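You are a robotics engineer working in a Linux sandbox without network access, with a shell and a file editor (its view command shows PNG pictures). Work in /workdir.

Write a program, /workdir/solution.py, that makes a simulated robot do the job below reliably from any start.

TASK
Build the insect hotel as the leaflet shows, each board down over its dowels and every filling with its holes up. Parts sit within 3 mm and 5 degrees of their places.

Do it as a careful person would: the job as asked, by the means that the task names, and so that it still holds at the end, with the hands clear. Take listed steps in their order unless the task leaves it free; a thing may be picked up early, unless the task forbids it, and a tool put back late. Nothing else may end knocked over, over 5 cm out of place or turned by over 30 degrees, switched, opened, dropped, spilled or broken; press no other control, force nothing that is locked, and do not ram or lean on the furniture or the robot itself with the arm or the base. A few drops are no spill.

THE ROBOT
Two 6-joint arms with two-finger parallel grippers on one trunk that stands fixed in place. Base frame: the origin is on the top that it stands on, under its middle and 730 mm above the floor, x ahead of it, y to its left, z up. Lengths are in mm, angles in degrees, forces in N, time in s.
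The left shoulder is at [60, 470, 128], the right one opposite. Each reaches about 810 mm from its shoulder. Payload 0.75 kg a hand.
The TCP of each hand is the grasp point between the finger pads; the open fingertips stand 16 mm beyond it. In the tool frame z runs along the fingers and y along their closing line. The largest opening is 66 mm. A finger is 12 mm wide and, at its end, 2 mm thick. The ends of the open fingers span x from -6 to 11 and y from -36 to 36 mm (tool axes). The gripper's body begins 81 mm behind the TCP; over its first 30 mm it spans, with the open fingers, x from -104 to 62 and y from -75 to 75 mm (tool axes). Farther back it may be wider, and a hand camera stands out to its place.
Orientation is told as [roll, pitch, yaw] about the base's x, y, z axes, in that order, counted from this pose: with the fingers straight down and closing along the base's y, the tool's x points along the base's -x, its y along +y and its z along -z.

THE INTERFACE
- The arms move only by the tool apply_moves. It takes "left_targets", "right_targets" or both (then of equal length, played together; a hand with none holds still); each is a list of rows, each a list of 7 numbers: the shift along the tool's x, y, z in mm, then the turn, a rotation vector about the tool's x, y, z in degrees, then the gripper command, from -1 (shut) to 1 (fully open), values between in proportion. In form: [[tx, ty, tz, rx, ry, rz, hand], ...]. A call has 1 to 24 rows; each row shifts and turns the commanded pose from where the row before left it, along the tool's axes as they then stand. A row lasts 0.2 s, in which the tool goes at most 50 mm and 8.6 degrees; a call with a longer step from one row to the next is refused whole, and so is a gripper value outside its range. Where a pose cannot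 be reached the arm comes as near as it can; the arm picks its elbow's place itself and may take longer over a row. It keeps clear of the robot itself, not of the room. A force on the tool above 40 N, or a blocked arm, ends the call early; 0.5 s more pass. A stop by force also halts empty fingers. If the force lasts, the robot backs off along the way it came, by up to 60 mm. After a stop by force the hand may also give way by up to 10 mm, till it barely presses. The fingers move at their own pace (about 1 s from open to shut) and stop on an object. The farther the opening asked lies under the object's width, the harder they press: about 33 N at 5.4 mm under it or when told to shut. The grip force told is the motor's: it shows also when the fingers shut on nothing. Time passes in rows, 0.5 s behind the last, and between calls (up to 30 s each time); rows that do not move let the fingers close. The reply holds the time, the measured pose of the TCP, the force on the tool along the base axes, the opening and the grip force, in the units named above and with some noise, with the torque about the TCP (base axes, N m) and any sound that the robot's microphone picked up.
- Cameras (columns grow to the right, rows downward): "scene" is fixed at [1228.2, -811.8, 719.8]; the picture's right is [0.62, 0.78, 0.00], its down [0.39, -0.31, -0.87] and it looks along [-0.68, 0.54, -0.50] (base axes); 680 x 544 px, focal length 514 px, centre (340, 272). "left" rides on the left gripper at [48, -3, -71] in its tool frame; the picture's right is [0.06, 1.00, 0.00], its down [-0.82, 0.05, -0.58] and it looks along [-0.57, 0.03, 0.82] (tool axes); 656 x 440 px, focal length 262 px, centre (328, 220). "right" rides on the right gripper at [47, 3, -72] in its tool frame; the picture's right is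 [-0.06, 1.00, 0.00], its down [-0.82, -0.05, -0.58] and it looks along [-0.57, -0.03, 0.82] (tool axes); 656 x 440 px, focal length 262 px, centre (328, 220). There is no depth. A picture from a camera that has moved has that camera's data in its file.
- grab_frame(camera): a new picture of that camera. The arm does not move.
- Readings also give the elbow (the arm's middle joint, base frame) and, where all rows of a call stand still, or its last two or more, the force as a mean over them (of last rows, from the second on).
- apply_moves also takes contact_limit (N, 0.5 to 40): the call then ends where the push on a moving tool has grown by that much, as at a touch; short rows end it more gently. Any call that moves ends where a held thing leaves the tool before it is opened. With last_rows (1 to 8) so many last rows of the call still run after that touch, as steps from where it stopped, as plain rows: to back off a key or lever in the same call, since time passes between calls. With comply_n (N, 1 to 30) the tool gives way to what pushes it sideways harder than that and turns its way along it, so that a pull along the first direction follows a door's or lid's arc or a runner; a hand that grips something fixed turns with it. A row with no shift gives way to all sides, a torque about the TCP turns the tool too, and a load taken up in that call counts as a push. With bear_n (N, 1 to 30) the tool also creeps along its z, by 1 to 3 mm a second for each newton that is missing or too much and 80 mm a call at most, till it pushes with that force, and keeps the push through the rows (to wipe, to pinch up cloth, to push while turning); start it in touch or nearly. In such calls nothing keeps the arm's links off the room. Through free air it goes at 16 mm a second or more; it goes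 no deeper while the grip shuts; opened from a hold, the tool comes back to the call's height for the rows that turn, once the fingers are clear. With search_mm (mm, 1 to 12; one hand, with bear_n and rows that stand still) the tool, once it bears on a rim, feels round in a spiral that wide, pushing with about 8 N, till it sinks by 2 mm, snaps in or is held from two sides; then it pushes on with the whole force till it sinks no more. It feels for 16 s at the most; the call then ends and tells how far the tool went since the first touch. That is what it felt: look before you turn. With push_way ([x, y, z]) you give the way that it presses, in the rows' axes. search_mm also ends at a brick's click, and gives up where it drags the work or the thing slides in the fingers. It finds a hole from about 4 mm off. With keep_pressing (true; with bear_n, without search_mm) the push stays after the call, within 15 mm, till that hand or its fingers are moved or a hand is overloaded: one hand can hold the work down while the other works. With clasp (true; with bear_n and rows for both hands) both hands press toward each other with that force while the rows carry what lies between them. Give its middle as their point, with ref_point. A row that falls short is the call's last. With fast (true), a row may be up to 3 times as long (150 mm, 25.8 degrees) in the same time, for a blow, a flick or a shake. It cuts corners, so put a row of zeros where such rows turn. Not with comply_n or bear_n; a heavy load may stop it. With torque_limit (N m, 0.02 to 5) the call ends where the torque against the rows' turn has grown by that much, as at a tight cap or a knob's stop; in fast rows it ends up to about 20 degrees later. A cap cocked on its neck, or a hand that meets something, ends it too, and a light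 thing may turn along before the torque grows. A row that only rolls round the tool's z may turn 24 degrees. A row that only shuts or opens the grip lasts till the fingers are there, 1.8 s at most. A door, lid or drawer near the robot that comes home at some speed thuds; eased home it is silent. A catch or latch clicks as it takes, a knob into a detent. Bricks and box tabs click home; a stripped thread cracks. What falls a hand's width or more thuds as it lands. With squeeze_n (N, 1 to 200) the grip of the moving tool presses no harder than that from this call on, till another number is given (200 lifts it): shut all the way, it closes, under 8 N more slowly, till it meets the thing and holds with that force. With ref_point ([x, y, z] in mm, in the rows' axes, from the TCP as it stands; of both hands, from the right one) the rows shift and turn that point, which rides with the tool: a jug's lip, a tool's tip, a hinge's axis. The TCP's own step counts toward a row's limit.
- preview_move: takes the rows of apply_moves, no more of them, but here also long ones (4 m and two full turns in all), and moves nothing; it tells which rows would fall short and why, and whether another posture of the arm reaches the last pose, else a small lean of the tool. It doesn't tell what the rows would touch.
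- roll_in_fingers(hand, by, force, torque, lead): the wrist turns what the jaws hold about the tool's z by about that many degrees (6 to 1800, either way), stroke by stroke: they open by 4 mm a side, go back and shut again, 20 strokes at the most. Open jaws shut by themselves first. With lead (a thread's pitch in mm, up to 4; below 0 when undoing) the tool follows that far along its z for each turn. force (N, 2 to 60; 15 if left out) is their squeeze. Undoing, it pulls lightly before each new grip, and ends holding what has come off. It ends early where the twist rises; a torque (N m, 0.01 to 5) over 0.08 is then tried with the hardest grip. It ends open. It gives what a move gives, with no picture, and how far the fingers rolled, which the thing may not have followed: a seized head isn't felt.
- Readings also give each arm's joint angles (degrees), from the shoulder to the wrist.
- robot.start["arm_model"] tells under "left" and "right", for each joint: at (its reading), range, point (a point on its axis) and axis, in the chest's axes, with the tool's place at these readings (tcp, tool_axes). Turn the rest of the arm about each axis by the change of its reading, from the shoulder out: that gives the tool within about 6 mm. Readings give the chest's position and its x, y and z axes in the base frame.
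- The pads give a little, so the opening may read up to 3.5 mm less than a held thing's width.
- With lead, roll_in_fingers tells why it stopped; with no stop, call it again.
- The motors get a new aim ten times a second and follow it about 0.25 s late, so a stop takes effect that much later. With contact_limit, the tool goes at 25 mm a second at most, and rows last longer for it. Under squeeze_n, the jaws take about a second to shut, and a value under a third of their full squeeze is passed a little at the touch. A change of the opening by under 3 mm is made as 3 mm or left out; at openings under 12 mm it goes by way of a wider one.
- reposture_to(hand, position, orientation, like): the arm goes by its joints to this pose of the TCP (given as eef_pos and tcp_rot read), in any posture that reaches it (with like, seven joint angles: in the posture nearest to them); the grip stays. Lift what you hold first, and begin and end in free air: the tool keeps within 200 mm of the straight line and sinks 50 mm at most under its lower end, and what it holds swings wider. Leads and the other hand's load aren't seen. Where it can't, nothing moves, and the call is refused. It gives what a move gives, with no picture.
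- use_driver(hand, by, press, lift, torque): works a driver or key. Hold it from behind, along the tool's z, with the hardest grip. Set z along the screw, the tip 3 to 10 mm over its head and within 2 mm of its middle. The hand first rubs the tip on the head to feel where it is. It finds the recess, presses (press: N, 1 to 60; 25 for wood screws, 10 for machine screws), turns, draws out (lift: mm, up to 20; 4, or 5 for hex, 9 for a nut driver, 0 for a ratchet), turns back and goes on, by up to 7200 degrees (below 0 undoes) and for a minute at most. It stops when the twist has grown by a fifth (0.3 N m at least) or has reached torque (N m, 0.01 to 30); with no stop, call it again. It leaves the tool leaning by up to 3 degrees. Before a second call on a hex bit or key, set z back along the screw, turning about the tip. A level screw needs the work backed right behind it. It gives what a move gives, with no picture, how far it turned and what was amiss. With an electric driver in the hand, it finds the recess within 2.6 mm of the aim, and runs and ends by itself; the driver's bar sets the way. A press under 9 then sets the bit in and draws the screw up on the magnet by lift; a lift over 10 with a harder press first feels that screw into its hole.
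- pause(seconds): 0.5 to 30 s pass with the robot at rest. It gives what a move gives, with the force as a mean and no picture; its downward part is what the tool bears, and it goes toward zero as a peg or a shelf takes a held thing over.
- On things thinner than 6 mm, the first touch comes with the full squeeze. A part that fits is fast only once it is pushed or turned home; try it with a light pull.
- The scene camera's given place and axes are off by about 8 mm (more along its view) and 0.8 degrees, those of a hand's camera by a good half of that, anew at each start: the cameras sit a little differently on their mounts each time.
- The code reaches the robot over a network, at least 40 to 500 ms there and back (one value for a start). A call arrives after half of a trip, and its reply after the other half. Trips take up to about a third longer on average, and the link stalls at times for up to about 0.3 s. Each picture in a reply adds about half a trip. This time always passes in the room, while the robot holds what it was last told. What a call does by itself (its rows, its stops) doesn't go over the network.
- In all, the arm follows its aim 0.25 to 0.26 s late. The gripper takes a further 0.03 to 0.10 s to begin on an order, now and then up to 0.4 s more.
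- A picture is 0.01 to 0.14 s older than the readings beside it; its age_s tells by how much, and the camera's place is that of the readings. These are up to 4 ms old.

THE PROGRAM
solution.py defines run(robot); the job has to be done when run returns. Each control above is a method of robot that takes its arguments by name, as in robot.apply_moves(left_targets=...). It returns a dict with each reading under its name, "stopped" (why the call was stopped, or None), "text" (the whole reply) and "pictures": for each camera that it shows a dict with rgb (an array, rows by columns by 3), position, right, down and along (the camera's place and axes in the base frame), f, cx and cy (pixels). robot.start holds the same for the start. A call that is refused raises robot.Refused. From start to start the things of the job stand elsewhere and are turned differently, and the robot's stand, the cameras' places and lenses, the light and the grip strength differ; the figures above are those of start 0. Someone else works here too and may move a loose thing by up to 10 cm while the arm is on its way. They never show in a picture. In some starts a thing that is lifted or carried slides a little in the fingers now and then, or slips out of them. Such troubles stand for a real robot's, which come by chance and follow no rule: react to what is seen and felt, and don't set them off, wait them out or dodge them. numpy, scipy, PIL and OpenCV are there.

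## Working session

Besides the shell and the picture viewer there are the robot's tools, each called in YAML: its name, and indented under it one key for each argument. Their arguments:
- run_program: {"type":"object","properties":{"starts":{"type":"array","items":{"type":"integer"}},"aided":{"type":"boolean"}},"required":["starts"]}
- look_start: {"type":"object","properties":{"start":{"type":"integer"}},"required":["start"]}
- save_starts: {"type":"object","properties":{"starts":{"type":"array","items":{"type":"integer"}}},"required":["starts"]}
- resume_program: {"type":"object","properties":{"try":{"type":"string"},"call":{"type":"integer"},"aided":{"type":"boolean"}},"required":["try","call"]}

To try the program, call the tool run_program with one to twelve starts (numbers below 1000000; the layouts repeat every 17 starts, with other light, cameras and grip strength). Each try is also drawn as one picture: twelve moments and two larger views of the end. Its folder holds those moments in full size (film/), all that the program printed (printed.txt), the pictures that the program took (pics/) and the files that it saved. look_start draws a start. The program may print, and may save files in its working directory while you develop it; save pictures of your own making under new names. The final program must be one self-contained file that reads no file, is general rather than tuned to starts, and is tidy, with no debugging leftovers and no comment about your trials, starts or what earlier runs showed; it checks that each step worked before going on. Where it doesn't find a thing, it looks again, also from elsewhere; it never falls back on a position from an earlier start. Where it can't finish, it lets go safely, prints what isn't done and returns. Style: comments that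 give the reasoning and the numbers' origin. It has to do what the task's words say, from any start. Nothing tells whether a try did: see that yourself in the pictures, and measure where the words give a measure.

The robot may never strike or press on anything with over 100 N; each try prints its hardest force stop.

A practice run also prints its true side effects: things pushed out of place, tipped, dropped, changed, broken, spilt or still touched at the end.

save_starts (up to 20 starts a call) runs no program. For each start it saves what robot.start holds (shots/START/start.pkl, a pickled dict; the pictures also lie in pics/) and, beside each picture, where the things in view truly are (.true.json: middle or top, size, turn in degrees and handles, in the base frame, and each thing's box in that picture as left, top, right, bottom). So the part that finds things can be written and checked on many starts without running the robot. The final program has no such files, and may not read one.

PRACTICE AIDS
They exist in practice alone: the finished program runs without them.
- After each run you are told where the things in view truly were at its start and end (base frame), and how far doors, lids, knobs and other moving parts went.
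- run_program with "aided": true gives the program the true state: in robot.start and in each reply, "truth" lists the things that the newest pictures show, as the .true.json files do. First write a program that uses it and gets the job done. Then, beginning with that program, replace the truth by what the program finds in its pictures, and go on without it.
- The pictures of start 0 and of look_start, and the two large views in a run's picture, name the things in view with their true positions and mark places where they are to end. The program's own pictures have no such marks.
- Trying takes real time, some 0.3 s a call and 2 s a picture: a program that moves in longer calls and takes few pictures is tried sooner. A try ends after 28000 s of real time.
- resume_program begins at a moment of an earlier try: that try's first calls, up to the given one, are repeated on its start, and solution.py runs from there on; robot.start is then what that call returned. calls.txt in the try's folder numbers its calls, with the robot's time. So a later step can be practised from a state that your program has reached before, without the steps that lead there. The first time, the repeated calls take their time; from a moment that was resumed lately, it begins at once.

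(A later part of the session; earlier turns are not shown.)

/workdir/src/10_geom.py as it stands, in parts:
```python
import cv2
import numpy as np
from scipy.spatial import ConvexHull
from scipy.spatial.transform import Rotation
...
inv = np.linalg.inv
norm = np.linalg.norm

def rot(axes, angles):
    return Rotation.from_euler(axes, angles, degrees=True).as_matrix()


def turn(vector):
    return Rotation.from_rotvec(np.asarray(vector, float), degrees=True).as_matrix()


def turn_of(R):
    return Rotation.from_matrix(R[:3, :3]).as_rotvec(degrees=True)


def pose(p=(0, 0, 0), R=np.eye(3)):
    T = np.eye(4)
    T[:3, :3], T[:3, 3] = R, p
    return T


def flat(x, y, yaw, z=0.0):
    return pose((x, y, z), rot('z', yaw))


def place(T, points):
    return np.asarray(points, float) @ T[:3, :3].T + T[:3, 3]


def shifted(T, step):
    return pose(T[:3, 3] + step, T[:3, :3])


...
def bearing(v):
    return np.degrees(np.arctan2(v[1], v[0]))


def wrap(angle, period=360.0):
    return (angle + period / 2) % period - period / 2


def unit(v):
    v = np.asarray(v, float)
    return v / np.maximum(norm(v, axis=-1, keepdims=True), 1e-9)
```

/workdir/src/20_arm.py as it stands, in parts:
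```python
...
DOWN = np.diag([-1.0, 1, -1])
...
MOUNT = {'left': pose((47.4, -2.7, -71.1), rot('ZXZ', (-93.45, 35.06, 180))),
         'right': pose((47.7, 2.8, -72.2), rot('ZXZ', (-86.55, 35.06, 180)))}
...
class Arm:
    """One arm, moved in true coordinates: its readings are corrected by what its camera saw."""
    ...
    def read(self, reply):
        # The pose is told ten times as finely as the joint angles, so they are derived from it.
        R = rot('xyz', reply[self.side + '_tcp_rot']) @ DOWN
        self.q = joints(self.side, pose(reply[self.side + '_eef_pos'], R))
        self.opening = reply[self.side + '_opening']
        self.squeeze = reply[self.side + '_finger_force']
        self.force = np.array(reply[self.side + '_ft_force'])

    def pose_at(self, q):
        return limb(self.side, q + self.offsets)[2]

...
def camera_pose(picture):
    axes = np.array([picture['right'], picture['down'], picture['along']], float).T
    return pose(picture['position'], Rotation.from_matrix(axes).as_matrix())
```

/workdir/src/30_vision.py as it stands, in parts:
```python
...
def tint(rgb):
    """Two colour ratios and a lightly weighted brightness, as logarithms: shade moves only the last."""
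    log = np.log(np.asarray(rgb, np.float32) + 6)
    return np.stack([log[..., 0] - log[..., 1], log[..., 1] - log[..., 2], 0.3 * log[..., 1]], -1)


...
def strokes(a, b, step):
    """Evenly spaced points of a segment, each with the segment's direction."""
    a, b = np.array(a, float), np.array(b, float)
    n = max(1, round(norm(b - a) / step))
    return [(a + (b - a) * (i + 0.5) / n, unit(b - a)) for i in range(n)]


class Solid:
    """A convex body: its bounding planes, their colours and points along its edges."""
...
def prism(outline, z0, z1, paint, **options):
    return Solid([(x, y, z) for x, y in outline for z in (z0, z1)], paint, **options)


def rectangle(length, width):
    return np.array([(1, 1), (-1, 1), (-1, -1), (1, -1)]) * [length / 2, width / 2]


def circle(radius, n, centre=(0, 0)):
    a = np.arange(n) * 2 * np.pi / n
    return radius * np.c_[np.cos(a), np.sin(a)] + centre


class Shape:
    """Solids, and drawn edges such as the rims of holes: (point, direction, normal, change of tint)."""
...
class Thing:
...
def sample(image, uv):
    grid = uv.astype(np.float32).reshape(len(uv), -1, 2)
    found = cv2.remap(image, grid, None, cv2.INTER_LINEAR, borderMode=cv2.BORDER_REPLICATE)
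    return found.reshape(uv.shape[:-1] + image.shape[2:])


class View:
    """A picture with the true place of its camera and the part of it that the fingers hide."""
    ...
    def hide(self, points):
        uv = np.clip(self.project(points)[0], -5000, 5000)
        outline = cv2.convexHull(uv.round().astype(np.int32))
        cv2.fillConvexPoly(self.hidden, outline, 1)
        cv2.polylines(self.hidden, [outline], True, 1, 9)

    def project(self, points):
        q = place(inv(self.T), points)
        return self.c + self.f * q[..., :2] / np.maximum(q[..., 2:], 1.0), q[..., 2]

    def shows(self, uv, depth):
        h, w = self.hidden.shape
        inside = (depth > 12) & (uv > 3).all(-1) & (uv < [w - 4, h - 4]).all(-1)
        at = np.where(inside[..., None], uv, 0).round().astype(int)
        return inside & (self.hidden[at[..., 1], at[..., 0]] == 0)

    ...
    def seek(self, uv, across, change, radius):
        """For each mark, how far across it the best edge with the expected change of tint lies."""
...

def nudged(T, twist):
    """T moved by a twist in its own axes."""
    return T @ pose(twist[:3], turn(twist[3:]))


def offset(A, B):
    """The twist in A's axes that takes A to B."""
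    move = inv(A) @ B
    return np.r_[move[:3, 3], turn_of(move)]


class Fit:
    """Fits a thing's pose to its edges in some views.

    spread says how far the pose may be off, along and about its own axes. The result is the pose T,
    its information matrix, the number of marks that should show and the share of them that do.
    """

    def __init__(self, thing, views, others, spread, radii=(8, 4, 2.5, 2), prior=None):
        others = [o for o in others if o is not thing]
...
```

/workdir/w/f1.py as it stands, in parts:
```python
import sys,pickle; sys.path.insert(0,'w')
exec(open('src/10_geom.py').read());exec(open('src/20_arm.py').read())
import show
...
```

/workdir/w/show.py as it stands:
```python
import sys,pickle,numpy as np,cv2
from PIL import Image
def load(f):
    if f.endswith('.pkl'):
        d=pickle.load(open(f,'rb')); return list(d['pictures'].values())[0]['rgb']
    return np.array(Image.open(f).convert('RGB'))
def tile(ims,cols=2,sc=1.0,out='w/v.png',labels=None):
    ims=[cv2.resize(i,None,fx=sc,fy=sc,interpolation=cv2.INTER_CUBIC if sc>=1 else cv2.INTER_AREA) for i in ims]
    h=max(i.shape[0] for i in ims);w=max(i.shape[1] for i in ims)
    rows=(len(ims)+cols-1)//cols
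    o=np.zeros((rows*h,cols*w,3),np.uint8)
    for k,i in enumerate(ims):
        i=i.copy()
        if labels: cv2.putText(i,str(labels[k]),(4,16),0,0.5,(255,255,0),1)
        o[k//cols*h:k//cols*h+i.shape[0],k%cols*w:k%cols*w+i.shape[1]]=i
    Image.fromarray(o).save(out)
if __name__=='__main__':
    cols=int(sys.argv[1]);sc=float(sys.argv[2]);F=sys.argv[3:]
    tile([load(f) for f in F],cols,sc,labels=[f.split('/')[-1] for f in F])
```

```bash
cd /workdir; cat > src/35_parts.py <<'E'


# ---------------------------------------------------------------------------------------------
# The kit. Sizes were measured on the parts; each shape has its origin in the middle of its foot.
# The hotel's frame lies under the middle cross board, on the bench, with y towards the gable.
# ---------------------------------------------------------------------------------------------

THICK = 12.0            # of all boards; the dowels stand as high again
MAT = 9.0
BOARDS = {'side': (131.4, 55, 'pine'), 'cross': (118, 55, 'pine'), 'divider': (52, 55, 'pine'),
          'ceiling': (144, 55, 'red'), 'long roof': (130.2, 64, 'green'), 'short roof': (117.5, 64, 'green')}
# The leaflet's steps 2 to 6: the places of each step's boards.
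WALLS = [[('side', flat(x, -6, 90, THICK)) for x in (-66, 66)],
         [('cross', flat(0, y, 0, THICK)) for y in (-66, 0)],
         [('divider', flat(0, y, 90, THICK)) for y in (-33, 33)],
         [('ceiling', flat(0, 66, 0, THICK))],
         [('long roof', flat(-41.7, 111.9, 45, THICK)), ('short roof', flat(46.25, 107.35, -45, THICK))]]
BASE = [[(-79.4, -77.8), (79.4, -77.8), (79.4, 69.5), (-79.4, 69.5)],
        [(-79.9, 52), (79.9, 52), (97.6, 69.5), (0, 167.4), (-97.6, 69.5)]]
BASE_OUTLINE = [BASE[0][0], BASE[0][1], *BASE[1][1:], BASE[1][0]]


def dowels(kind, T):
    """A board's two dowels stand 13 mm from its ends."""
    return place(T, np.outer([-1, 1], X) * (BOARDS[kind][0] / 2 - 13))[:, :2]


def dowel(at):
    rings = ((3.1, THICK), (3.1, 21.7), (1.9, 2 * THICK))
    return Solid([(*p, z) for r, z in rings for p in circle(r, 12, at)], 'pine')


def board(kind, T=np.eye(4)):
    length, height, paint = BOARDS[kind]
    return Solid(place(T, [(*p, z) for p in rectangle(length, THICK) for z in (0, height)]), paint, step=3)


SHAPES = {kind: Shape([board(kind)]) for kind in BOARDS}
BARE = Shape([prism(outline, 0, THICK, 'back') for outline in BASE] +
             [dowel(at) for step in WALLS for wall in step for at in dowels(*wall)])

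# A finger, with y counted from its inner face: the three straight edges that its camera sees
# against the room, and two hulls that cover all of it.
FINGER_EDGES = [[(8.33, 2.19, 16.73), (16.85, 17.83, -22.92)], [(-1.43, 0, 16.68), (8.22, 0, 16.56)],
                [(-18.04, 4.25, -33.96), (-1.33, 0, 16.86)]]
FINGER_HULLS = [[(8.3, 0, 16.7), (8.3, 2.2, 16.7), (-1.4, 0, 16.8), (-1.4, 2.2, 16.8), (20, 4.4, -39),
                 (20, 23.5, -37), (-23.5, 5.5, -50), (-20, 24, -50)],
                [(20, 4.4, -39), (23, 28, -40), (21, 34, -52), (12, 95, -56), (-40, 95, -50), (-40, 5.5, -56)]]


def both_fingers(points, gap):
    return [(np.array(points) + gap / 2 * Y) * (1, side, 1) for side in (1, -1)]


def finger_edges(gap):
    drawn = []
    for edge in FINGER_EDGES:
        for side, ends in zip((1, -1), both_fingers(edge, gap)):
            drawn += [(p, d, unit(MOUNT['left'][:3, 3] - p), side * (PAINT['bench'] - PAINT['finger']))
                      for p, d in strokes(*ends, 2.0)]
    return Shape([], drawn)


class Stance:
    """A way in which a thing rests, and the flat patch of it that shows from above."""

    def __init__(self, kind, outline, height, paint, period, rest=np.eye(4)):
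        self.kind, self.outline, self.height, self.paint = kind, np.array(outline, float), height, paint
        self.period, self.rest = period, rest


STANCES = [Stance(kind, rectangle(length, THICK), height, paint, 180)
           for kind, (length, height, paint) in BOARDS.items()]
E
cat > src/40_find.py <<'E'


# ---------------------------------------------------------------------------------------------
# Finding things anywhere: the pictures are laid flat at the height of a thing's top, where that
# top has its true outline and the same place in all of them.
# ---------------------------------------------------------------------------------------------

class Plan:
    """A square patch of the bench as a grid; columns run along x and rows along y."""

    def __init__(self, centre, span, cell):
        self.cell, self.corner = cell, np.array(centre[:2], float) - span
        steps = np.arange(0, 2 * span, cell)
        self.xy = np.dstack(np.meshgrid(steps, steps)) + self.corner

    def tints(self, view, z):
        uv, depth = view.project(np.dstack([self.xy, np.full(self.xy.shape[:2], z)]))
        return tint(sample(view.rgb, uv)) - view.balance, view.shows(uv, depth)

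    def cells(self, xy):
        return (np.asarray(xy)[..., :2] - self.corner) / self.cell


def unlike(tints, paint):
    """Distance from a paint in the colour ratios, in units of their usual scatter."""
    return norm(tints[..., :2] - PAINT[paint][:2], axis=-1) / (0.04 + 0.1 * norm(PAINT[paint][:2]))


def colour_cast(view, centre):
    """The commonest colour around the work, nearest to that of wood, is the bench's."""
    tints, seen = Plan(centre, 350, 4).tints(view, 0)
    tints, mode = tints[seen], PAINT['bench']
    for width in [0.12] * 4 + [0.04] * 8:
        weights = np.exp(-0.5 * (norm(tints[:, :2] - mode[:2], axis=1) / width)**2) + 1e-12
        mode = np.average(tints, 0, weights)
    return mode - PAINT['bench']


def evidence(plan, views, paint, z):
    """Maps of how surely each cell has this paint, and an edge of it facing each of 16 ways."""
    inside, edges, count = 0, 0, 0.5
    ways = circle(1, 16).astype(np.float32)
    for view in views:
        tints, seen = plan.tints(view, z)
        seen = cv2.erode(seen.astype(np.uint8), np.ones((3, 3))).astype(np.float32)
        distance = unlike(cv2.GaussianBlur(tints, (0, 0), 0.7), paint)
        # A top differs from what lies beside it by its colour, or by being lit better.
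        field = cv2.GaussianBlur(20 * tints[..., 2] - np.minimum(distance, 4), (0, 0), 0.8)
        slope = np.dstack([cv2.Sobel(field, cv2.CV_32F, *d) for d in ((1, 0), (0, 1))]) / -8
        size = norm(slope, axis=2, keepdims=True) + 1e-6
        edges = edges + seen[..., None] * np.minimum(size / 0.3, 1) * np.maximum(slope @ ways.T / size, 0)**6
        inside = inside + seen * np.exp(-0.5 * (distance / 1.5)**2)
        count = count + seen
    return inside / count, np.moveaxis(edges / count[..., None], 2, 0).copy()


def spot(plan, maps, stance, most):
    """The best matches of a stance's outline in the maps: (score, x, y, yaw)."""
    pad = int(norm(stance.outline, axis=1).max() / plan.cell) + 2
    inside, edges = np.pad(maps[0], pad), np.pad(maps[1], ((0, 0), (pad, pad), (pad, pad)))
    n = len(plan.xy)

    def read(image, point):
        column, row = np.round(point[:2] / plan.cell).astype(int) + pad
        return image[row:row + n, column:column + n]

    corners = np.c_[stance.outline, np.zeros(len(stance.outline))]
    sides = list(zip(corners, np.roll(corners, -1, 0)))
    best, best_yaw = np.zeros((n, n)), np.zeros((n, n))
    for yaw in np.arange(0, stance.period, 100 / pad):
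        R, rim, fill = rot('z', yaw), 0, 0
        for a, b in sides:
            # All sides weigh alike, so that a board's short ends tell its length.
            marks = strokes(R @ a, R @ b, max(norm(b - a) / 6, 5))
            facing = edges[round((bearing(marks[0][1]) - 90) / 22.5) % 16]
            rim = rim + sum(read(facing, p) for p, _ in marks) / len(marks)
            fill = fill + read(inside, R @ (0.35 * a + 0.35 * b)) + read(inside, R @ (0.45 * a + 0.1 * b))
        score = rim * fill / (2 * len(sides)**2)
        best_yaw[score > best] = yaw
        best = np.maximum(best, score)
    peaks = np.argwhere((best == cv2.dilate(best, np.ones((7, 7)))) & (best > 0.02))
    found = [(best[r, c], *plan.xy[r, c], best_yaw[r, c]) for r, c in peaks]
    return sorted(found, reverse=True)[:most]


def find_base(view, centre):
    """The back board in a single picture whose camera may be some degrees off."""
    plan = Plan(centre, 330, 5)
    tints, seen = plan.tints(view, THICK)
    brown = np.where(seen, np.where((unlike(tints, 'back') < 1.6) & (tints[..., 2] < PAINT['bench'][2] - 0.08),
                                    1.0, -1.0), 0.0)
    middle, found = np.array([0, 32, 0]), []
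    for yaw in range(0, 360, 6):
        R = rot('z', yaw)
        stamp = np.zeros((65, 65), np.uint8)
        outline = (np.c_[BASE_OUTLINE, np.zeros(7)] - middle) @ R.T / plan.cell + 32
        cv2.fillPoly(stamp, [outline[:, :2].round().astype(np.int32)], 1)
        score = cv2.filter2D(brown, -1, 2.0 * stamp - cv2.dilate(stamp, np.ones((9, 9))),
                             borderType=cv2.BORDER_CONSTANT)
        row, column = np.unravel_index(score.argmax(), score.shape)
        found.append((score.max(), flat(*plan.xy[row, column] - (R @ middle)[:2], yaw)))
    peaks = [f for i, f in enumerate(found) if f[0] >= max(found[i - 1][0], found[(i + 1) % len(found)][0])]
    fits = [Fit(Thing(BARE, T), [view], [], (30, 30, 30, 4, 4, 8), (14, 10, 6, 4, 2.5, 2))
            for _, T in sorted(peaks, key=lambda f: -f[0])[:3]]
    return max(fits, key=lambda fit: fit.share * min(fit.count, 150))


def find_mats(views, centre):
    """The blue-grey mats, each as the smallest rectangle round what shows of it."""
    plan = Plan(centre, 560, 3)
    blue = bench = 0
    for view in views:
        tints, seen = plan.tints(view, MAT)
        blue = blue + (seen & (unlike(tints, 'mat') < 2.2) & (tints[..., 2] < PAINT['bench'][2]))
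        bench = bench + (seen & (unlike(tints, 'bench') < 1.5))
    mask = cv2.morphologyEx(((blue > 0) & (2 * blue >= bench)).astype(np.uint8), cv2.MORPH_OPEN, np.ones((3, 3)))
    mask = cv2.morphologyEx(mask, cv2.MORPH_CLOSE, np.ones((9, 9)))
    mats = []
    for contour in cv2.findContours(mask, cv2.RETR_EXTERNAL, cv2.CHAIN_APPROX_SIMPLE)[0]:
        middle, size, yaw = cv2.minAreaRect(contour)
        size = np.array(size) * plan.cell
        if 180 < size.min() and size.max() < 380 and cv2.contourArea(contour) * plan.cell**2 > 0.4 * size.prod():
            shape = Shape([prism(rectangle(*size), 0, MAT, 'mat', step=8)])
            mats.append(Thing(shape, flat(*np.array(middle) * plan.cell + plan.corner, yaw), 'mat'))
    return mats


def fit_fingers(picture, mount, gap):
    """How the camera truly sits on the tool, from the outline of the fingers."""
    high = pose(1000 * Z)
    view, fingers = View(picture, high @ mount), Thing(finger_edges(gap), high)
    points, _, across, change = view.marks(fingers, [])
    light = cv2.GaussianBlur(tint(view.rgb)[..., 2], (0, 0), 2.5)
    slope = np.dstack([cv2.Sobel(light, cv2.CV_32F, *d) for d in ((1, 0), (0, 1))])
    sideways = np.arange(-10, 10.1, 0.8)
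    shifts = np.stack(np.meshgrid(sideways, sideways, np.arange(-20, 21, 2)), -1).reshape(-1, 3) @ mount[:3, :3].T
    uv = view.project(place(high, points) + shifts[:, None])[0]
    score = np.clip((sample(slope, uv) * across).sum(2) * np.sign(change[:, 2]), -0.15, 0.15).mean(1)
    fingers.T = shifted(high, shifts[score.argmax()])
    fit = Fit(fingers, [view], [], (5, 5, 5, 0.4, 0.4, 0.4), (6, 4, 2.5), prior=high)
    fit.T = inv(view.T) @ fit.T
    return fit


def whitener(info, shift, angle):
    """Scales a twist to units of its error, given a fit's information and what the model leaves out."""
    covariance = inv(info + 1e-4 * np.eye(6)) + np.diag(np.repeat([shift, angle], 3)**2)
    return inv(np.linalg.cholesky(covariance))


def calibrate(arms, sightings, hotel):
    """Sets the arms' joint offsets and camera mounts so that all sightings of the hotel agree.

    A sighting is (arm, joint readings, the hotel's pose in the camera's frame, information).
    Returns the hotel's pose and each sighting's misfit in units of its error.
    """
    scales = [whitener(info, 0.5, 0.12) for *_, info in sightings]
    finger_scales = [whitener(arm.fingers.info, 0.1, 0.02) for arm in arms]

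    def unpack(x):
        for arm, part in zip(arms, x[3:].reshape(-1, 12)):
            arm.offsets, arm.mount = part[:6], nudged(MOUNT[arm.side], part[6:])
        return flat(*x[:3])

    def misfits(x):
        T = unpack(x)
        rows = [scale @ offset(seen, inv(arm.pose_at(q) @ arm.mount) @ T)
                for (arm, q, seen, _), scale in zip(sightings, scales)]
        rows += [scale @ offset(arm.fingers.T, inv(arm.mount)) for arm, scale in zip(arms, finger_scales)]
        # The readings are some degrees off, the mounts some millimetres and tenths of a degree.
        return np.r_[np.ravel(rows), (x[3:].reshape(-1, 12) / ([2] * 6 + [2.6, 2.6, 5] + [0.35] * 3)).ravel()]

    x = np.r_[hotel[:2, 3], bearing(hotel[:, 0]),
              np.ravel([np.r_[arm.offsets, offset(MOUNT[arm.side], arm.mount)] for arm in arms])]
    x = least_squares(misfits, x, loss='soft_l1', f_scale=2, max_nfev=25).x
    return unpack(x), misfits(x)[:6 * len(sightings)].reshape(-1, 6)
E
sed -i 's/^from scipy.spatial import ConvexHull/from scipy.optimize import least_squares\nfrom scipy.spatial import ConvexHull/' src/10_geom.py
cat > w/lib.py <<'E'
import sys,pickle,glob,time; sys.path.insert(0,'/workdir/w')
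for f in sorted(glob.glob('/workdir/src/*.py')): exec(compile(open(f).read(),f,'exec'))
import show
np.set_printoptions(suppress=True,precision=2,linewidth=170)
def overlay(v,things,others=(),gam=1.0):
    im=np.clip(255*(v.rgb/255)**gam,0,255).astype('u1').copy();im[v.hidden>0]//=2
    for t in things:
        P,uv,ac,ch=v.marks(t,[o for o in [*things,*others] if o is not t])
        if len(P):
            d,ok=v.seek(uv,ac,ch,2)
            for u,g in zip(uv,ok&(abs(d)<1)): cv2.circle(im,tuple((u*16).round().astype(int)),12,(0,255,0) if g else (255,0,255),-1,cv2.LINE_AA,4)
    return im
E
cat > w/g1.py <<'E'
exec(open('w/lib.py').read())
class R: pass
n=int(sys.argv[1]);D,tr=pickle.load(open(f'runs/006_start{n}/D.pk','rb'))
r=R();r.start=pickle.load(open(f'shots/{n}/start.pkl','rb'))
arms={s:Arm(r,s) for s in('right','left')}
def view(a,pic,q):
    T=a.pose_at(q);v=View(pic,T@a.mount,a.balance)
    for h in FINGER_HULLS:
        for P in both_fingers(h,66): v.hide(place(T,P))
    return v
S=[];ims=[]
for name,sd,pic,q,_ in D:
    a=arms[sd]
    if name=='over':
        t=time.time();a.fingers=fit_fingers(pic,MOUNT[sd],66);a.mount=inv(a.fingers.T);a.balance=colour_cast(view(a,pic,q),(450,0));print(offset(MOUNT[sd],a.mount),a.fingers.share,a.balance,time.time()-t)
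    if name=='over' or name.startswith('cal'):
        t=time.time();v=view(a,pic,q);f=find_base(v,(450,0));print(name,sd,f.T[:3,3],turn_of(f.T),f.count,round(f.share,2),round(time.time()-t,1))
        S.append((a,q,inv(v.T)@f.T,f.info));H=f.T;ims.append(overlay(v,[Thing(BARE,f.T)]))
t=time.time();H,m=calibrate(list(arms.values()),S,H);print(time.time()-t,place(H,[0,44.8,0]),bearing(H[:,0]),tr[0]['centre'],tr[0]['yaw']);print(m)
for a in arms.values(): print(a.offsets,offset(MOUNT[a.side],a.mount))
for a,q,seen,_ in S: print(offset(H,a.pose_at(q)@a.mount@seen))
V=[(name,sd,view(arms[sd],pic,q)) for name,sd,pic,q,_ in D]
pickle.dump((V,H,tr),open(f'w/V{n}.pk','wb'))
show.tile([ims[i] for i in(0,2,4,8)],2,1.0)
E
python3 w/g1.py 1; python3 w/g1.py 2
```

```text
[ 3.9  -3.78  8.05 -0.03 -0.44 -0.32] 0.7870370370370371 [ 0.02  0.02 -0.01] 0.2017676830291748
over right [554.11 -70.92   0.35] [ 0.35  0.53 87.92] 746 0.88 0.2
cal0 right [558.89 -78.48   0.15] [-0.86  0.4  88.39] 642 0.88 0.2
cal1 right [557.29 -80.71  -0.6 ] [-1.04  0.52 88.44] 645 0.82 0.2
cal2 right [561.07 -77.05   1.72] [-1.08  0.49 88.44] 600 0.9 0.2
cal3 right [560.78 -77.57   0.82] [-1.72  0.25 88.54] 531 0.91 0.2
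cal4 right [555.79 -79.41  -1.87] [-1.65  0.44 88.44] 661 0.91 0.2
cal5 right [557.33 -77.35  -0.01] [-0.3   0.39 88.33] 615 0.87 0.2
[-2.3  -1.27  2.13  0.03  0.4   0.25] 0.7037037037037037 [ 0.07  0.   -0.01] 0.11878323554992676
over left [579.83 -85.88  17.54] [-2.86  0.49 87.81] 710 0.84 0.2
cal0 left [576.88 -86.15  15.83] [-2.82  0.62 87.82] 718 0.86 0.2
cal1 left [574.42 -83.36  14.14] [-2.55  0.73 88.06] 617 0.82 0.2
0.43234872817993164 [513.   -74.02   0.  ] 85.16984766430429 [515.0, -78.0, 12.0] 85.0
[[-0.06 -0.19 -1.87 -2.14  1.37  1.03]
 [ 0.43  0.16  0.19 -0.81  0.09 -0.07]
 [-0.01 -0.43  0.26 -0.15 -0.71 -0.43]
 [-0.5  -0.54 -0.94 -0.67  0.73 -0.27]
 [ 0.12  0.11  0.6   0.51 -0.48  0.07]
 [-0.33  0.56  1.13  0.41 -0.04 -0.21]
 [ 0.39 -0.05 -0.2   0.03  0.1  -0.04]
 [-0.23  0.18 -0.2  -0.19 -0.18 -0.05]
 [ 0.78 -0.22 -0.01 -0.26 -0.07  0.21]
 [-0.45  0.17  0.31  0.55  0.04 -0.1 ]]
[ 0.16 -0.14  0.3   0.88 -0.47  3.35] [ 4.14 -3.81  8.08 -0.06 -0.59 -0.33]
[0.11 0.27 0.09 1.07 2.2  3.27] [-2.13 -1.22  2.12  0.07  0.3   0.24]
[ 0.03  0.09  1.09  0.4  -0.24 -0.07]
[-0.22 -0.08 -0.1   0.11 -0.02  0.01]
[ 0.    0.22 -0.13  0.02  0.1   0.05]
[ 0.25  0.27  0.48  0.09 -0.11  0.03]
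[-0.06 -0.05 -0.3  -0.06  0.07 -0.01]
[ 0.17 -0.29 -0.62 -0.06 -0.02  0.02]
[-0.2   0.03  0.1  -0.   -0.01  0.  ]
[ 0.13 -0.07  0.13  0.03  0.02 -0.  ]
[-0.43  0.05 -0.07  0.03  0.03 -0.04]
[ 0.25 -0.03 -0.14 -0.09 -0.02  0.03]
[ -0.73   3.04 -10.23  -0.3   -0.11  -0.37] 0.9907407407407407 [ 0.05  0.07 -0.08] 0.15641164779663086
over right [357.6   15.57  -4.61] [ -0.31  -3.69 -50.36] 554 0.83 0.2
cal0 right [345.23  22.92  -2.01] [  0.21  -3.84 -49.36] 593 0.92 0.2
cal1 right [343.16  22.65  -5.66] [  0.2   -4.18 -49.31] 551 0.91 0.2
cal2 right [342.4   25.43   0.22] [  0.76  -3.55 -48.95] 567 0.94 0.2
cal3 right [339.59  25.44  -1.21] [  0.37  -3.5  -48.49] 433 0.95 0.2
cal4 right [347.64  20.32  -3.76] [  0.03  -3.98 -49.03] 637 0.85 0.2
cal5 right [342.66  23.37  -3.12] [  0.2   -4.06 -49.2 ] 596 0.93 0.2
[ 1.15  0.9  -4.41  0.22 -0.02 -0.1 ] 0.4444444444444444 [ 0.01  0.03 -0.07] 0.16391682624816895
over left [348.7    7.51   4.93] [ -0.37  -2.33 -46.62] 674 0.84 0.2
cal0 left [344.8    7.29   4.48] [ -0.77  -2.05 -46.62] 762 0.86 0.2
cal1 left [342.71   7.56   4.54] [ -1.12  -1.74 -46.58] 657 0.9 0.2
0.37747740745544434 [359.49  55.88   0.  ] -48.73776730107204 [369.0, 51.0, 12.0] -49.0
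[[ 0.05  0.38 -1.98 -1.05  0.22 -1.1 ]
 [ 0.09  0.08 -0.27  0.88  0.49 -0.06]
 [ 0.18 -0.2  -0.17 -1.16  1.49  0.72]
 [-0.7  -0.36  1.02  0.04 -0.67  0.02]
 [-0.07 -0.27  0.04  0.54 -0.18  0.66]
 [ 0.75  0.72  0.51 -0.41  1.32  0.08]
 [-0.33 -0.12 -0.09  0.6   0.93  0.1 ]
 [ 0.58  1.05  0.64 -1.5  -0.16 -0.07]
 [ 0.01 -0.1  -0.9  -0.39 -0.19 -0.24]
 [-0.98 -0.53 -0.14  0.9  -0.68 -0.27]]
[-0.53 -0.45  0.39  3.54  0.92 -0.69] [ -1.05   2.87 -10.22  -0.4    0.06  -0.35]
[ 0.24 -1.89  3.2  -0.05  0.94  2.39] [ 0.94  0.75 -4.37  0.17  0.11 -0.13]
[-0.03 -0.22  1.59 -0.01 -0.08  0.15]
[-0.04 -0.04  0.14 -0.12 -0.09  0.01]
[-0.09  0.1   0.08  0.17 -0.22 -0.11]
[ 0.35  0.18 -0.52 -0.    0.09 -0.  ]
[ 0.04  0.14 -0.02 -0.07  0.02 -0.08]
[-0.38 -0.36 -0.27  0.07 -0.2  -0.02]
[ 0.17  0.06  0.05 -0.08 -0.14 -0.01]
[-0.31 -0.52 -0.35  0.3  -0.01  0.05]
[-0.01  0.05  0.51  0.06  0.07  0.04]
[ 0.51  0.28 -0.   -0.17  0.09  0.02]
```

View /workdir/w/v.png

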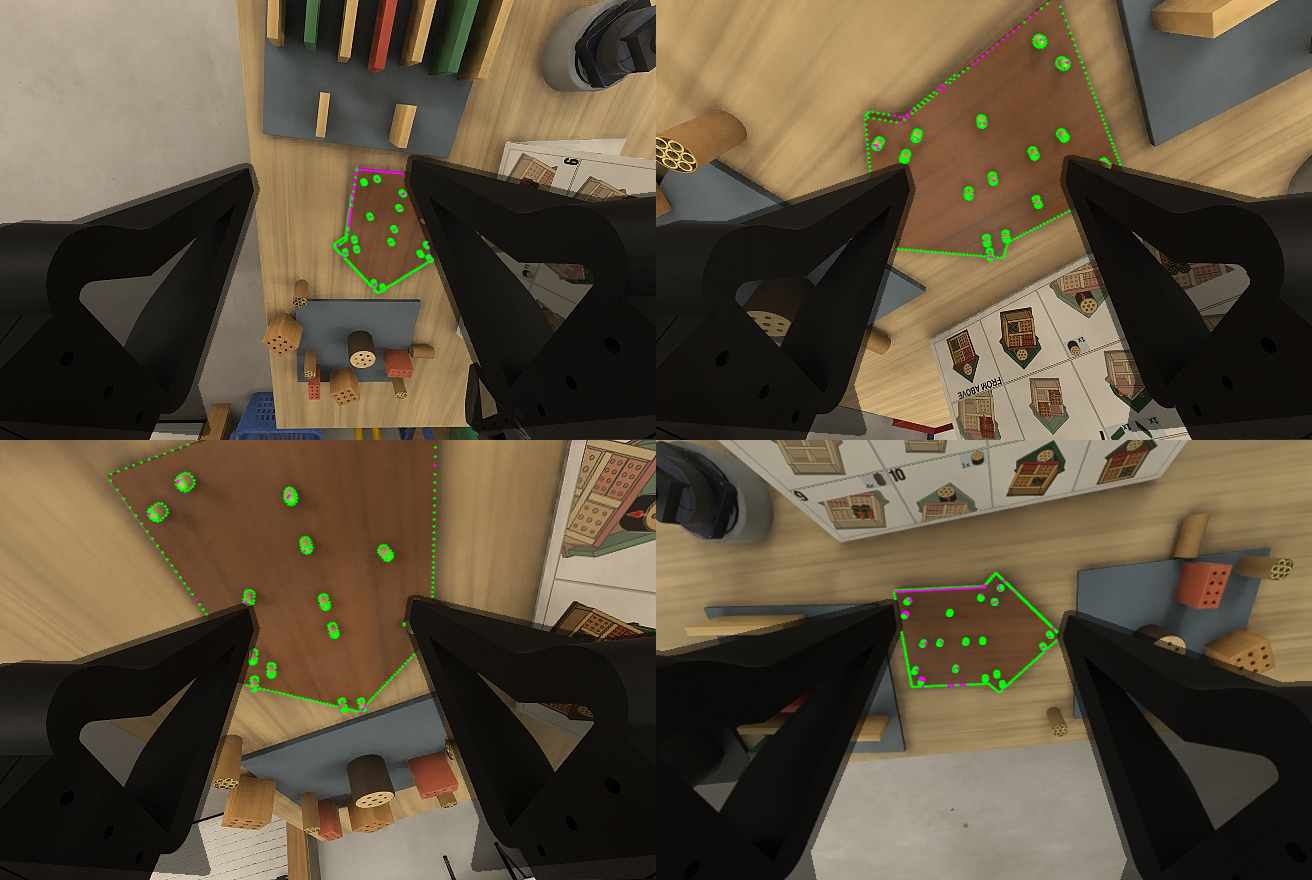

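```bash
cd /workdir; cat >> src/40_find.py <<'E'


def depth_in(things, points):
    """How deep the deepest of these points lies in any of the things; negative if all are clear."""
    deepest = np.full(len(points), -1e3)
    for thing in things:
        local = place(inv(thing.T), points)
        for solid in thing.shape.solids:
            deepest = np.maximum(deepest, -(local @ solid.planes[:, :3].T + solid.planes[:, 3]).max(1))
    return deepest


def overlap(a, b):
    """How far two things reach into each other."""
    def core(thing):
        solid = thing.shape.solids[0]
        return place(thing.T, np.concatenate([solid.centre + k * (solid.edges[::3, 0] - solid.centre) for k in (0.5, 1)]))
    if norm(a.T[:2, 3] - b.T[:2, 3]) > 260:
        return -100.0
    return max(depth_in([a], core(b)).max(), depth_in([b], core(a)).max())


def survey(views, wanted, known, centre, span):
    """Finds up to wanted[kind] things of each kind that are not among the known ones."""
    plan, maps, guesses = Plan(centre, span, 2), {}, []
    mats = [thing for thing in known if thing.kind == 'mat']
    for stance in STANCES:
        for ground in (0, MAT) if wanted.get(stance.kind) else ():
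            key = stance.paint, ground + stance.height
            if key not in maps:
                maps[key] = evidence(plan, views, *key)
            for score, x, y, yaw in spot(plan, maps[key], stance, 12):
                on_mat = depth_in(mats, [(x, y, MAT / 2)])[0]
                if not mats or (on_mat > -15 if ground else on_mat < 1):
                    guesses.append((score, Thing(SHAPES[stance.kind], flat(x, y, yaw, ground) @ stance.rest, stance.kind)))
    found, solid = [], [thing for thing in known if thing.kind != 'mat']
    for score, thing in sorted(guesses, key=lambda g: -g[0]):
        if sum(f.kind == thing.kind for f in found) < wanted[thing.kind] and \
                all(overlap(thing, other) < 2.5 for other in found + solid):
            thing.score = score
            found.append(thing)
    return found
E
cat > w/g2.py <<'E'
exec(open('w/lib.py').read())
ims=[]
for n in(1,2):
    V,H,tr=pickle.load(open(f'w/V{n}.pk','rb'))
    t=time.time();mats=find_mats([v for *_,v in V],(420,0));print([(m.T[:2,3].round(),np.ptp(m.shape.solids[0].points,axis=0)) for m in mats],time.time()-t)
    vs=[v for nm,sd,v in V if sd=='right' and (nm.startswith('rack') or nm=='over')]
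    c=min(mats,key=lambda m:m.T[1,3]).T[:2,3]
    t=time.time();F=survey(vs,{'side':2,'cross':2,'divider':2,'ceiling':1,'long roof':1,'short roof':1},mats+[Thing(BARE,H)],c,260);print(time.time()-t)
    for f in F:
        ft=Fit(f,vs,F+mats,(3,3,3,1,1,3),(5,3,2));T0=f.T;f.T=ft.T
        print(f.kind,round(f.score,2),f.T[:3,3],offset(T0,f.T),ft.count,round(ft.share,2),min([(np.array(x['centre'][:2])-f.T[:2,3]).round(1).tolist() for x in tr if f.kind in x['name']],key=norm))
    ims+=[overlay(v,F+mats) for v in vs[1:3]]
show.tile(ims,2,1.0)
E
python3 w/g2.py
```

```text
[(array([512., 224.]), array([261., 255.,   9.])), (array([ 531., -377.]), array([259.99, 288.43,   9.  ]))] 0.3468289375305176Traceback (most recent call last):
  File "/workdir/w/g2.py", line 8, in <module>
    t=time.time();F=survey(vs,{'side':2,'cross':2,'divider':2,'ceiling':1,'long roof':1,'short roof':1},mats+[Thing(BARE,H)],c,260);print(time.time()-t)
                    ~~~~~~^^^^^^^^^^^^^^^^^^^^^^^^^^^^^^^^^^^^^^^^^^^^^^^^^^^^^^^^^^^^^^^^^^^^^^^^^^^^^^^^^^^^^^^^^^^^^^^^^^^^^^^^^
  File "/workdir/src/40_find.py", line 207, in survey
    maps[key] = evidence(plan, views, *key)
                ~~~~~~~~^^^^^^^^^^^^^^^^^^^
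  File "/workdir/src/40_find.py", line 49, in evidence
    slope = np.dstack([cv2.Sobel(field, cv2.CV_32F, *d) for d in ((1, 0), (0, 1))]) / -8
                       ~~~~~~~~~^^^^^^^^^^^^^^^^^^^^^^^
cv2.error: OpenCV(4.12.0) /io/opencv/modules/imgproc/src/filter.simd.hpp:3096: error: (-213:The function/feature is not implemented) Unsupported combination of buffer format (=6), and destination format (=5) in function 'getLinearColumnFilter'
```

View /workdir/w/v.png

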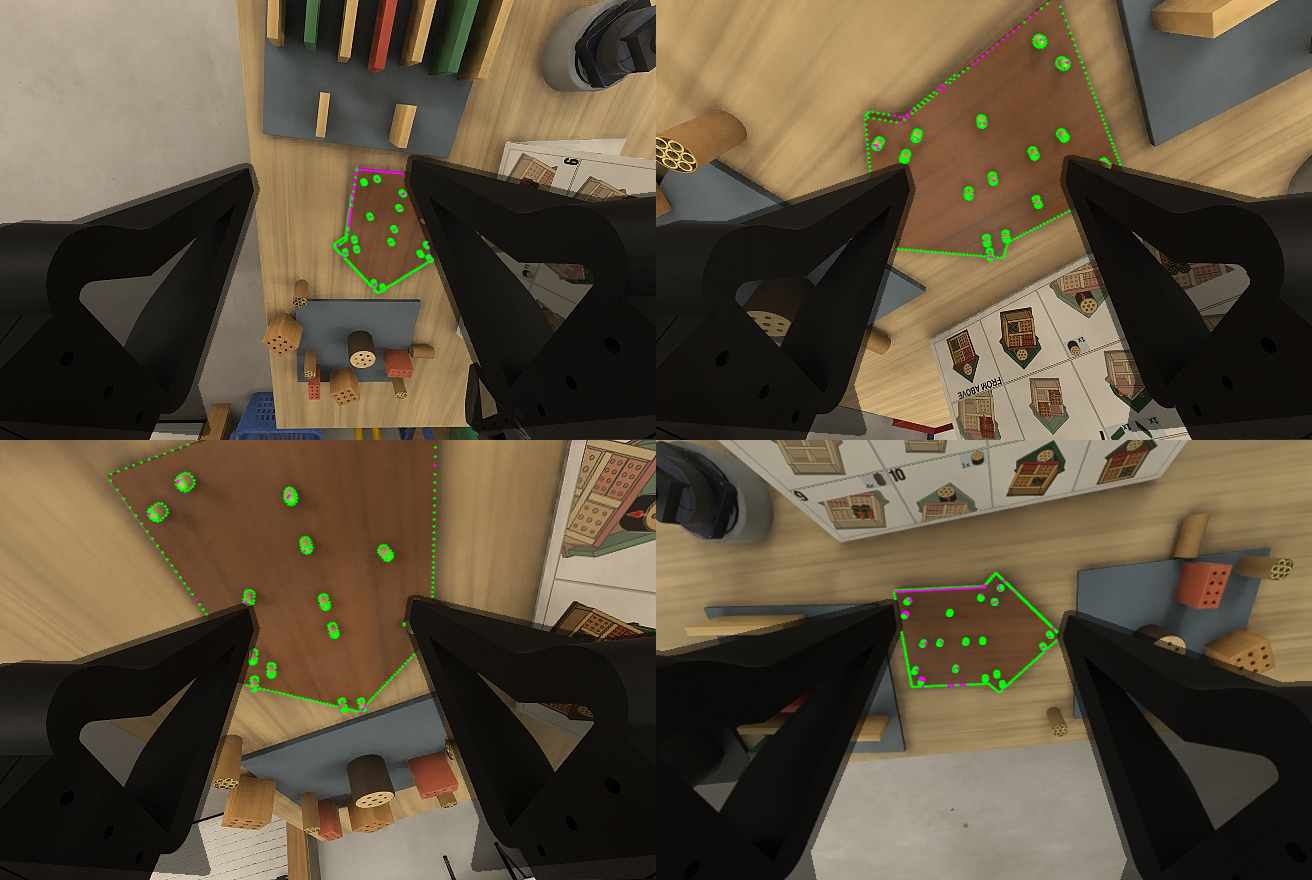

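```bash
cd /workdir; sed -i 's/return tint(sample(view.rgb, uv)) - view.balance, view.shows/return tint(sample(view.rgb, uv)) - np.float32(view.balance), view.shows/' src/40_find.py; python3 w/g2.py
```

```text
[(array([512., 224.]), array([261., 255.,   9.])), (array([ 531., -377.]), array([259.99, 288.43,   9.  ]))] 0.3376173973083496
0.9823148250579834
side 0.58 [ 572.92 -421.48   10.1 ] [-0.92 -0.31  1.1  -0.7   0.2   0.14] 631 0.92 [0.1, -4.5]
cross 0.53 [ 489.21 -417.09   10.93] [-0.52  1.44  1.93 -0.46 -0.48 -1.77] 461 0.89 [-0.2, -5.9]
short roof 0.46 [ 615.31 -422.51    8.64] [-1.71 -4.76 -0.36 -0.57  0.28  1.26] 524 0.97 [-0.3, -4.5]
side 0.42 [ 405.23 -416.98    9.78] [-0.4  -0.6   0.78  0.26 -0.48  0.02] 641 0.88 [-0.2, -3.0]
long roof 0.41 [ 447.31 -417.43   10.23] [-0.85 -0.7   1.23 -0.19 -0.24  0.18] 630 0.76 [-0.3, -3.6]
cross 0.41 [ 657.83 -423.56    9.91] [-0.94 -1.24  0.91 -2.    0.65  0.81] 335 0.67 [-0.8, -5.4]
ceiling 0.38 [ 530.87 -419.92   10.11] [ 0.76 -2.19  1.11 -0.34 -0.33  1.69] 705 0.92 [0.1, -4.1]
divider 0.35 [ 484.6  -285.5    11.42] [ 1.06 -0.02  2.42 -0.38 -0.14 -4.41] 286 0.81 [1.4, -4.5]
divider 0.3 [ 637.69 -202.41    3.73] [ 1.19 -2.02  3.73  0.31  0.85  0.78] 196 0.07 [-41.7, -91.6]
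[(array([584., 218.]), array([265.17, 258.8 ,   9.  ])), (array([ 198., -193.]), array([261.15, 290.83,   9.  ]))] 0.3021574020385742
0.9122579097747803
cross 0.53 [ 136.73 -188.25    7.3 ] [-0.3   1.16 -1.7   0.46 -0.07 -2.33] 425 0.86 [8.3, -2.8]
side 0.52 [ 190.84 -253.26    7.51] [ 0.61 -0.99 -1.49 -0.1  -0.34 -1.52] 463 0.87 [7.2, -2.7]
long roof 0.44 [ 110.38 -156.41    6.22] [-1.09  4.04 -2.78 -0.71  0.3   1.7 ] 382 0.84 [7.6, -2.6]
divider 0.41 [234.53 -98.11   7.  ] [-0.15 -1.43 -2.   -0.5  -0.18 -0.09] 243 0.77 [7.5, -2.9]
ceiling 0.39 [ 164.44 -220.62    7.37] [ 0.74 -0.22 -1.63 -0.16 -0.42  0.12] 451 0.78 [6.6, -3.4]
short roof 0.39 [ 217.42 -286.11    8.08] [-0.99 -0.74 -0.92 -0.49 -0.03  0.96] 325 0.81 [7.6, -2.9]
side 0.34 [  83.57 -124.28    6.54] [-1.02 -0.93 -2.46 -0.85  0.49 -1.02] 334 0.81 [8.4, -1.7]
cross 0.32 [ 244.33 -318.57    6.63] [ 0.68 -0.15 -2.37 -0.27 -0.17 -2.27] 269 0.88 [6.7, -2.4]
divider 0.31 [183.23 -15.52  -0.74] [-0.02 -2.05 -0.74  0.21  0.27 -0.99] 207 0.08 [58.8, -85.5]
```

```bash
cd /workdir; python3 - <<'E'
s=open('src/10_geom.py').read()
s=s.replace('''def rot(axes, angles):
    return Rotation.from_euler(axes, angles, degrees=True).as_matrix()
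''','''def rot(axes, angles):
    """Turns about these axes, each taken as the turns before have left it."""
    R = np.eye(3)
    for axis, angle in zip(axes.upper(), np.atleast_1d(angles)):
        c, s = math.cos(math.radians(angle)), math.sin(math.radians(angle))
        R = R @ {'X': ((1, 0, 0), (0, c, -s), (0, s, c)), 'Y': ((c, 0, s), (0, 1, 0), (-s, 0, c)),
                 'Z': ((c, -s, 0), (s, c, 0), (0, 0, 1))}[axis]
    return R
''').replace('import cv2\n','import itertools\nimport math\n\nimport cv2\n')
s+='''

def nudged(T, twist):
    """T moved by a twist in its own axes."""
    return T @ pose(twist[:3], turn(twist[3:]))


def offset(A, B):
    """The twist in A's axes that takes A to B."""
    move = inv(A) @ B
    return np.r_[move[:3, 3], turn_of(move)]
'''
open('src/10_geom.py','w').write(s)
s=open('src/30_vision.py').read()
a=s.index('def nudged');b=s.index('class Fit')
s=s[:a]+s[b:]
open('src/30_vision.py','w').write(s)
s=open('src/20_arm.py').read()
s=s.replace("R = rot('xyz', reply[self.side + '_tcp_rot']) @ DOWN","R = rot('ZYX', reply[self.side + '_tcp_rot'][::-1]) @ DOWN")
open('src/20_arm.py','w').write(s)
E
cat > w/g3.py <<'E'
exec(open('w/lib.py').read())
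def leaf(W=420,L=300,lean=30,D=200,th=3):
    up=np.array([-np.sin(np.radians(lean)),0,np.cos(np.radians(lean))]);n=np.array([up[2],0,-up[0]])
    return Shape([Solid([s*W/2*Y+k*L*up-t*n+th*n[2]*Z for s in(1,-1) for k in(0,1) for t in(0,th)],'card',step=10),prism([(-2,-W/2),(-2,W/2),(-D,W/2),(-D,-W/2)],0,2,'card',step=10)])
ims=[]
for n in(1,2):
    V,H,tr=pickle.load(open(f'w/V{n}.pk','rb'))
    vs=[v for nm,sd,v in V];ov=[v for nm,sd,v in V if nm=='over']
    c=place(H,[0,32,0]);pl=Plan((c[0]-200,c[1]),330,4)
    for x in spot(pl,evidence(pl,ov,'card',0),Stance('l',rectangle(16,420),0,'card',180),3):
        T=flat(x[1],x[2],wrap(x[3],180))@flat(8,0,0)
        f=Fit(Thing(leaf(),T),ov,[],(15,30,3,1,1,4),(16,10,6,4));print(np.array(x),f.count,f.share,f.T[:3,3],turn_of(f.T))
        if f.share>.2: best=f.T
    st=pickle.load(open(f'shots/{n}/start.pkl','rb'));p=st['pictures']['scene'];sv=View(p,camera_pose(p))
    for W,L,le,D in[(420,300,30,200),(410,300,30,200),(430,300,30,200),(420,300,27,200),(420,300,33,200),(420,300,36,200),(420,300,40,200)]:
        f=Fit(Thing(leaf(W,L,le,D),best),vs,[],(15,30,1,.3,.3,4),(10,6,4,3));print(W,L,le,D,f.count,round(f.share,2),f.T[:3,3],turn_of(f.T))
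    t=Thing(leaf(),Fit(Thing(leaf(),best),vs,[],(15,30,1,.3,.3,4),(10,6,4,3)).T)
    ims+=[overlay(ov[1],[t]),overlay(sv,[t])]
show.tile(ims,2,1.0)
E
python3 w/g3.py
```

```text
[  0.14 107.75  62.91   9.26] 85 0.11764705882352941 [116.95  64.77  -0.7 ] [0.22 0.04 6.06]
[  0.14 207.75  58.91 177.78] 76 0.2631578947368421 [222.93  59.49   0.46] [-3.69  0.35 -3.77]
[  0.13 107.75  -1.09 157.41] 104 0.1346153846153846 [115.94  -8.13   0.31] [  0.14  -0.45 -24.96]
420 300 30 200 187 0.21 [218.01  60.56  -0.03] [-4.15  0.51 -1.92]
410 300 30 200 200 0.1 [223.82  54.63   0.59] [-4.01  0.34 -4.07]
430 300 30 200 201 0.15 [227.14  63.59   0.37] [-3.84  0.27 -5.07]
420 300 27 200 198 0.21 [224.28  60.6   -0.12] [-3.75  0.43 -1.84]
420 300 33 200 188 0.22 [223.81  60.57   0.21] [-4.31  0.58 -1.63]
420 300 36 200 186 0.09 [223.02  61.14  -0.78] [-4.09  0.36 -3.79]
420 300 40 200 185 0.11 [223.96  59.71  -0.4 ] [-4.    0.32 -4.14]
[  0.18 103.87 109.44 131.48] 78 0.1282051282051282 [107.32  94.91   1.22] [ -0.19   0.09 -46.76]
[  0.17 179.87 197.44 140.74] 125 0.104 [185.31 182.91   1.06] [ -0.59  -0.06 -41.43]
[  0.15  87.87 125.44 124.07] 106 0.11320754716981132 [ 90.01 110.02   0.85] [  0.62  -0.32 -56.13]
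420 300 30 200 624 0.06 [225.5   55.42   0.59] [-3.84  0.47 -4.49]
410 300 30 200 621 0.06 [221.73  57.36   1.05] [-3.52  0.22 -4.13]
430 300 30 200 625 0.07 [222.55  56.36   1.6 ] [-3.74  0.25 -3.43]
420 300 27 200 626 0.05 [225.72  56.44   0.52] [-3.72  0.53 -4.91]
420 300 33 200 599 0.08 [224.2   57.23   1.26] [-4.01  0.54 -4.19]
420 300 36 200 598 0.06 [225.29  57.47   1.47] [-3.57  0.55 -4.54]
420 300 40 200 583 0.07 [225.06  59.32  -0.16] [-3.91  0.41 -4.72]
```

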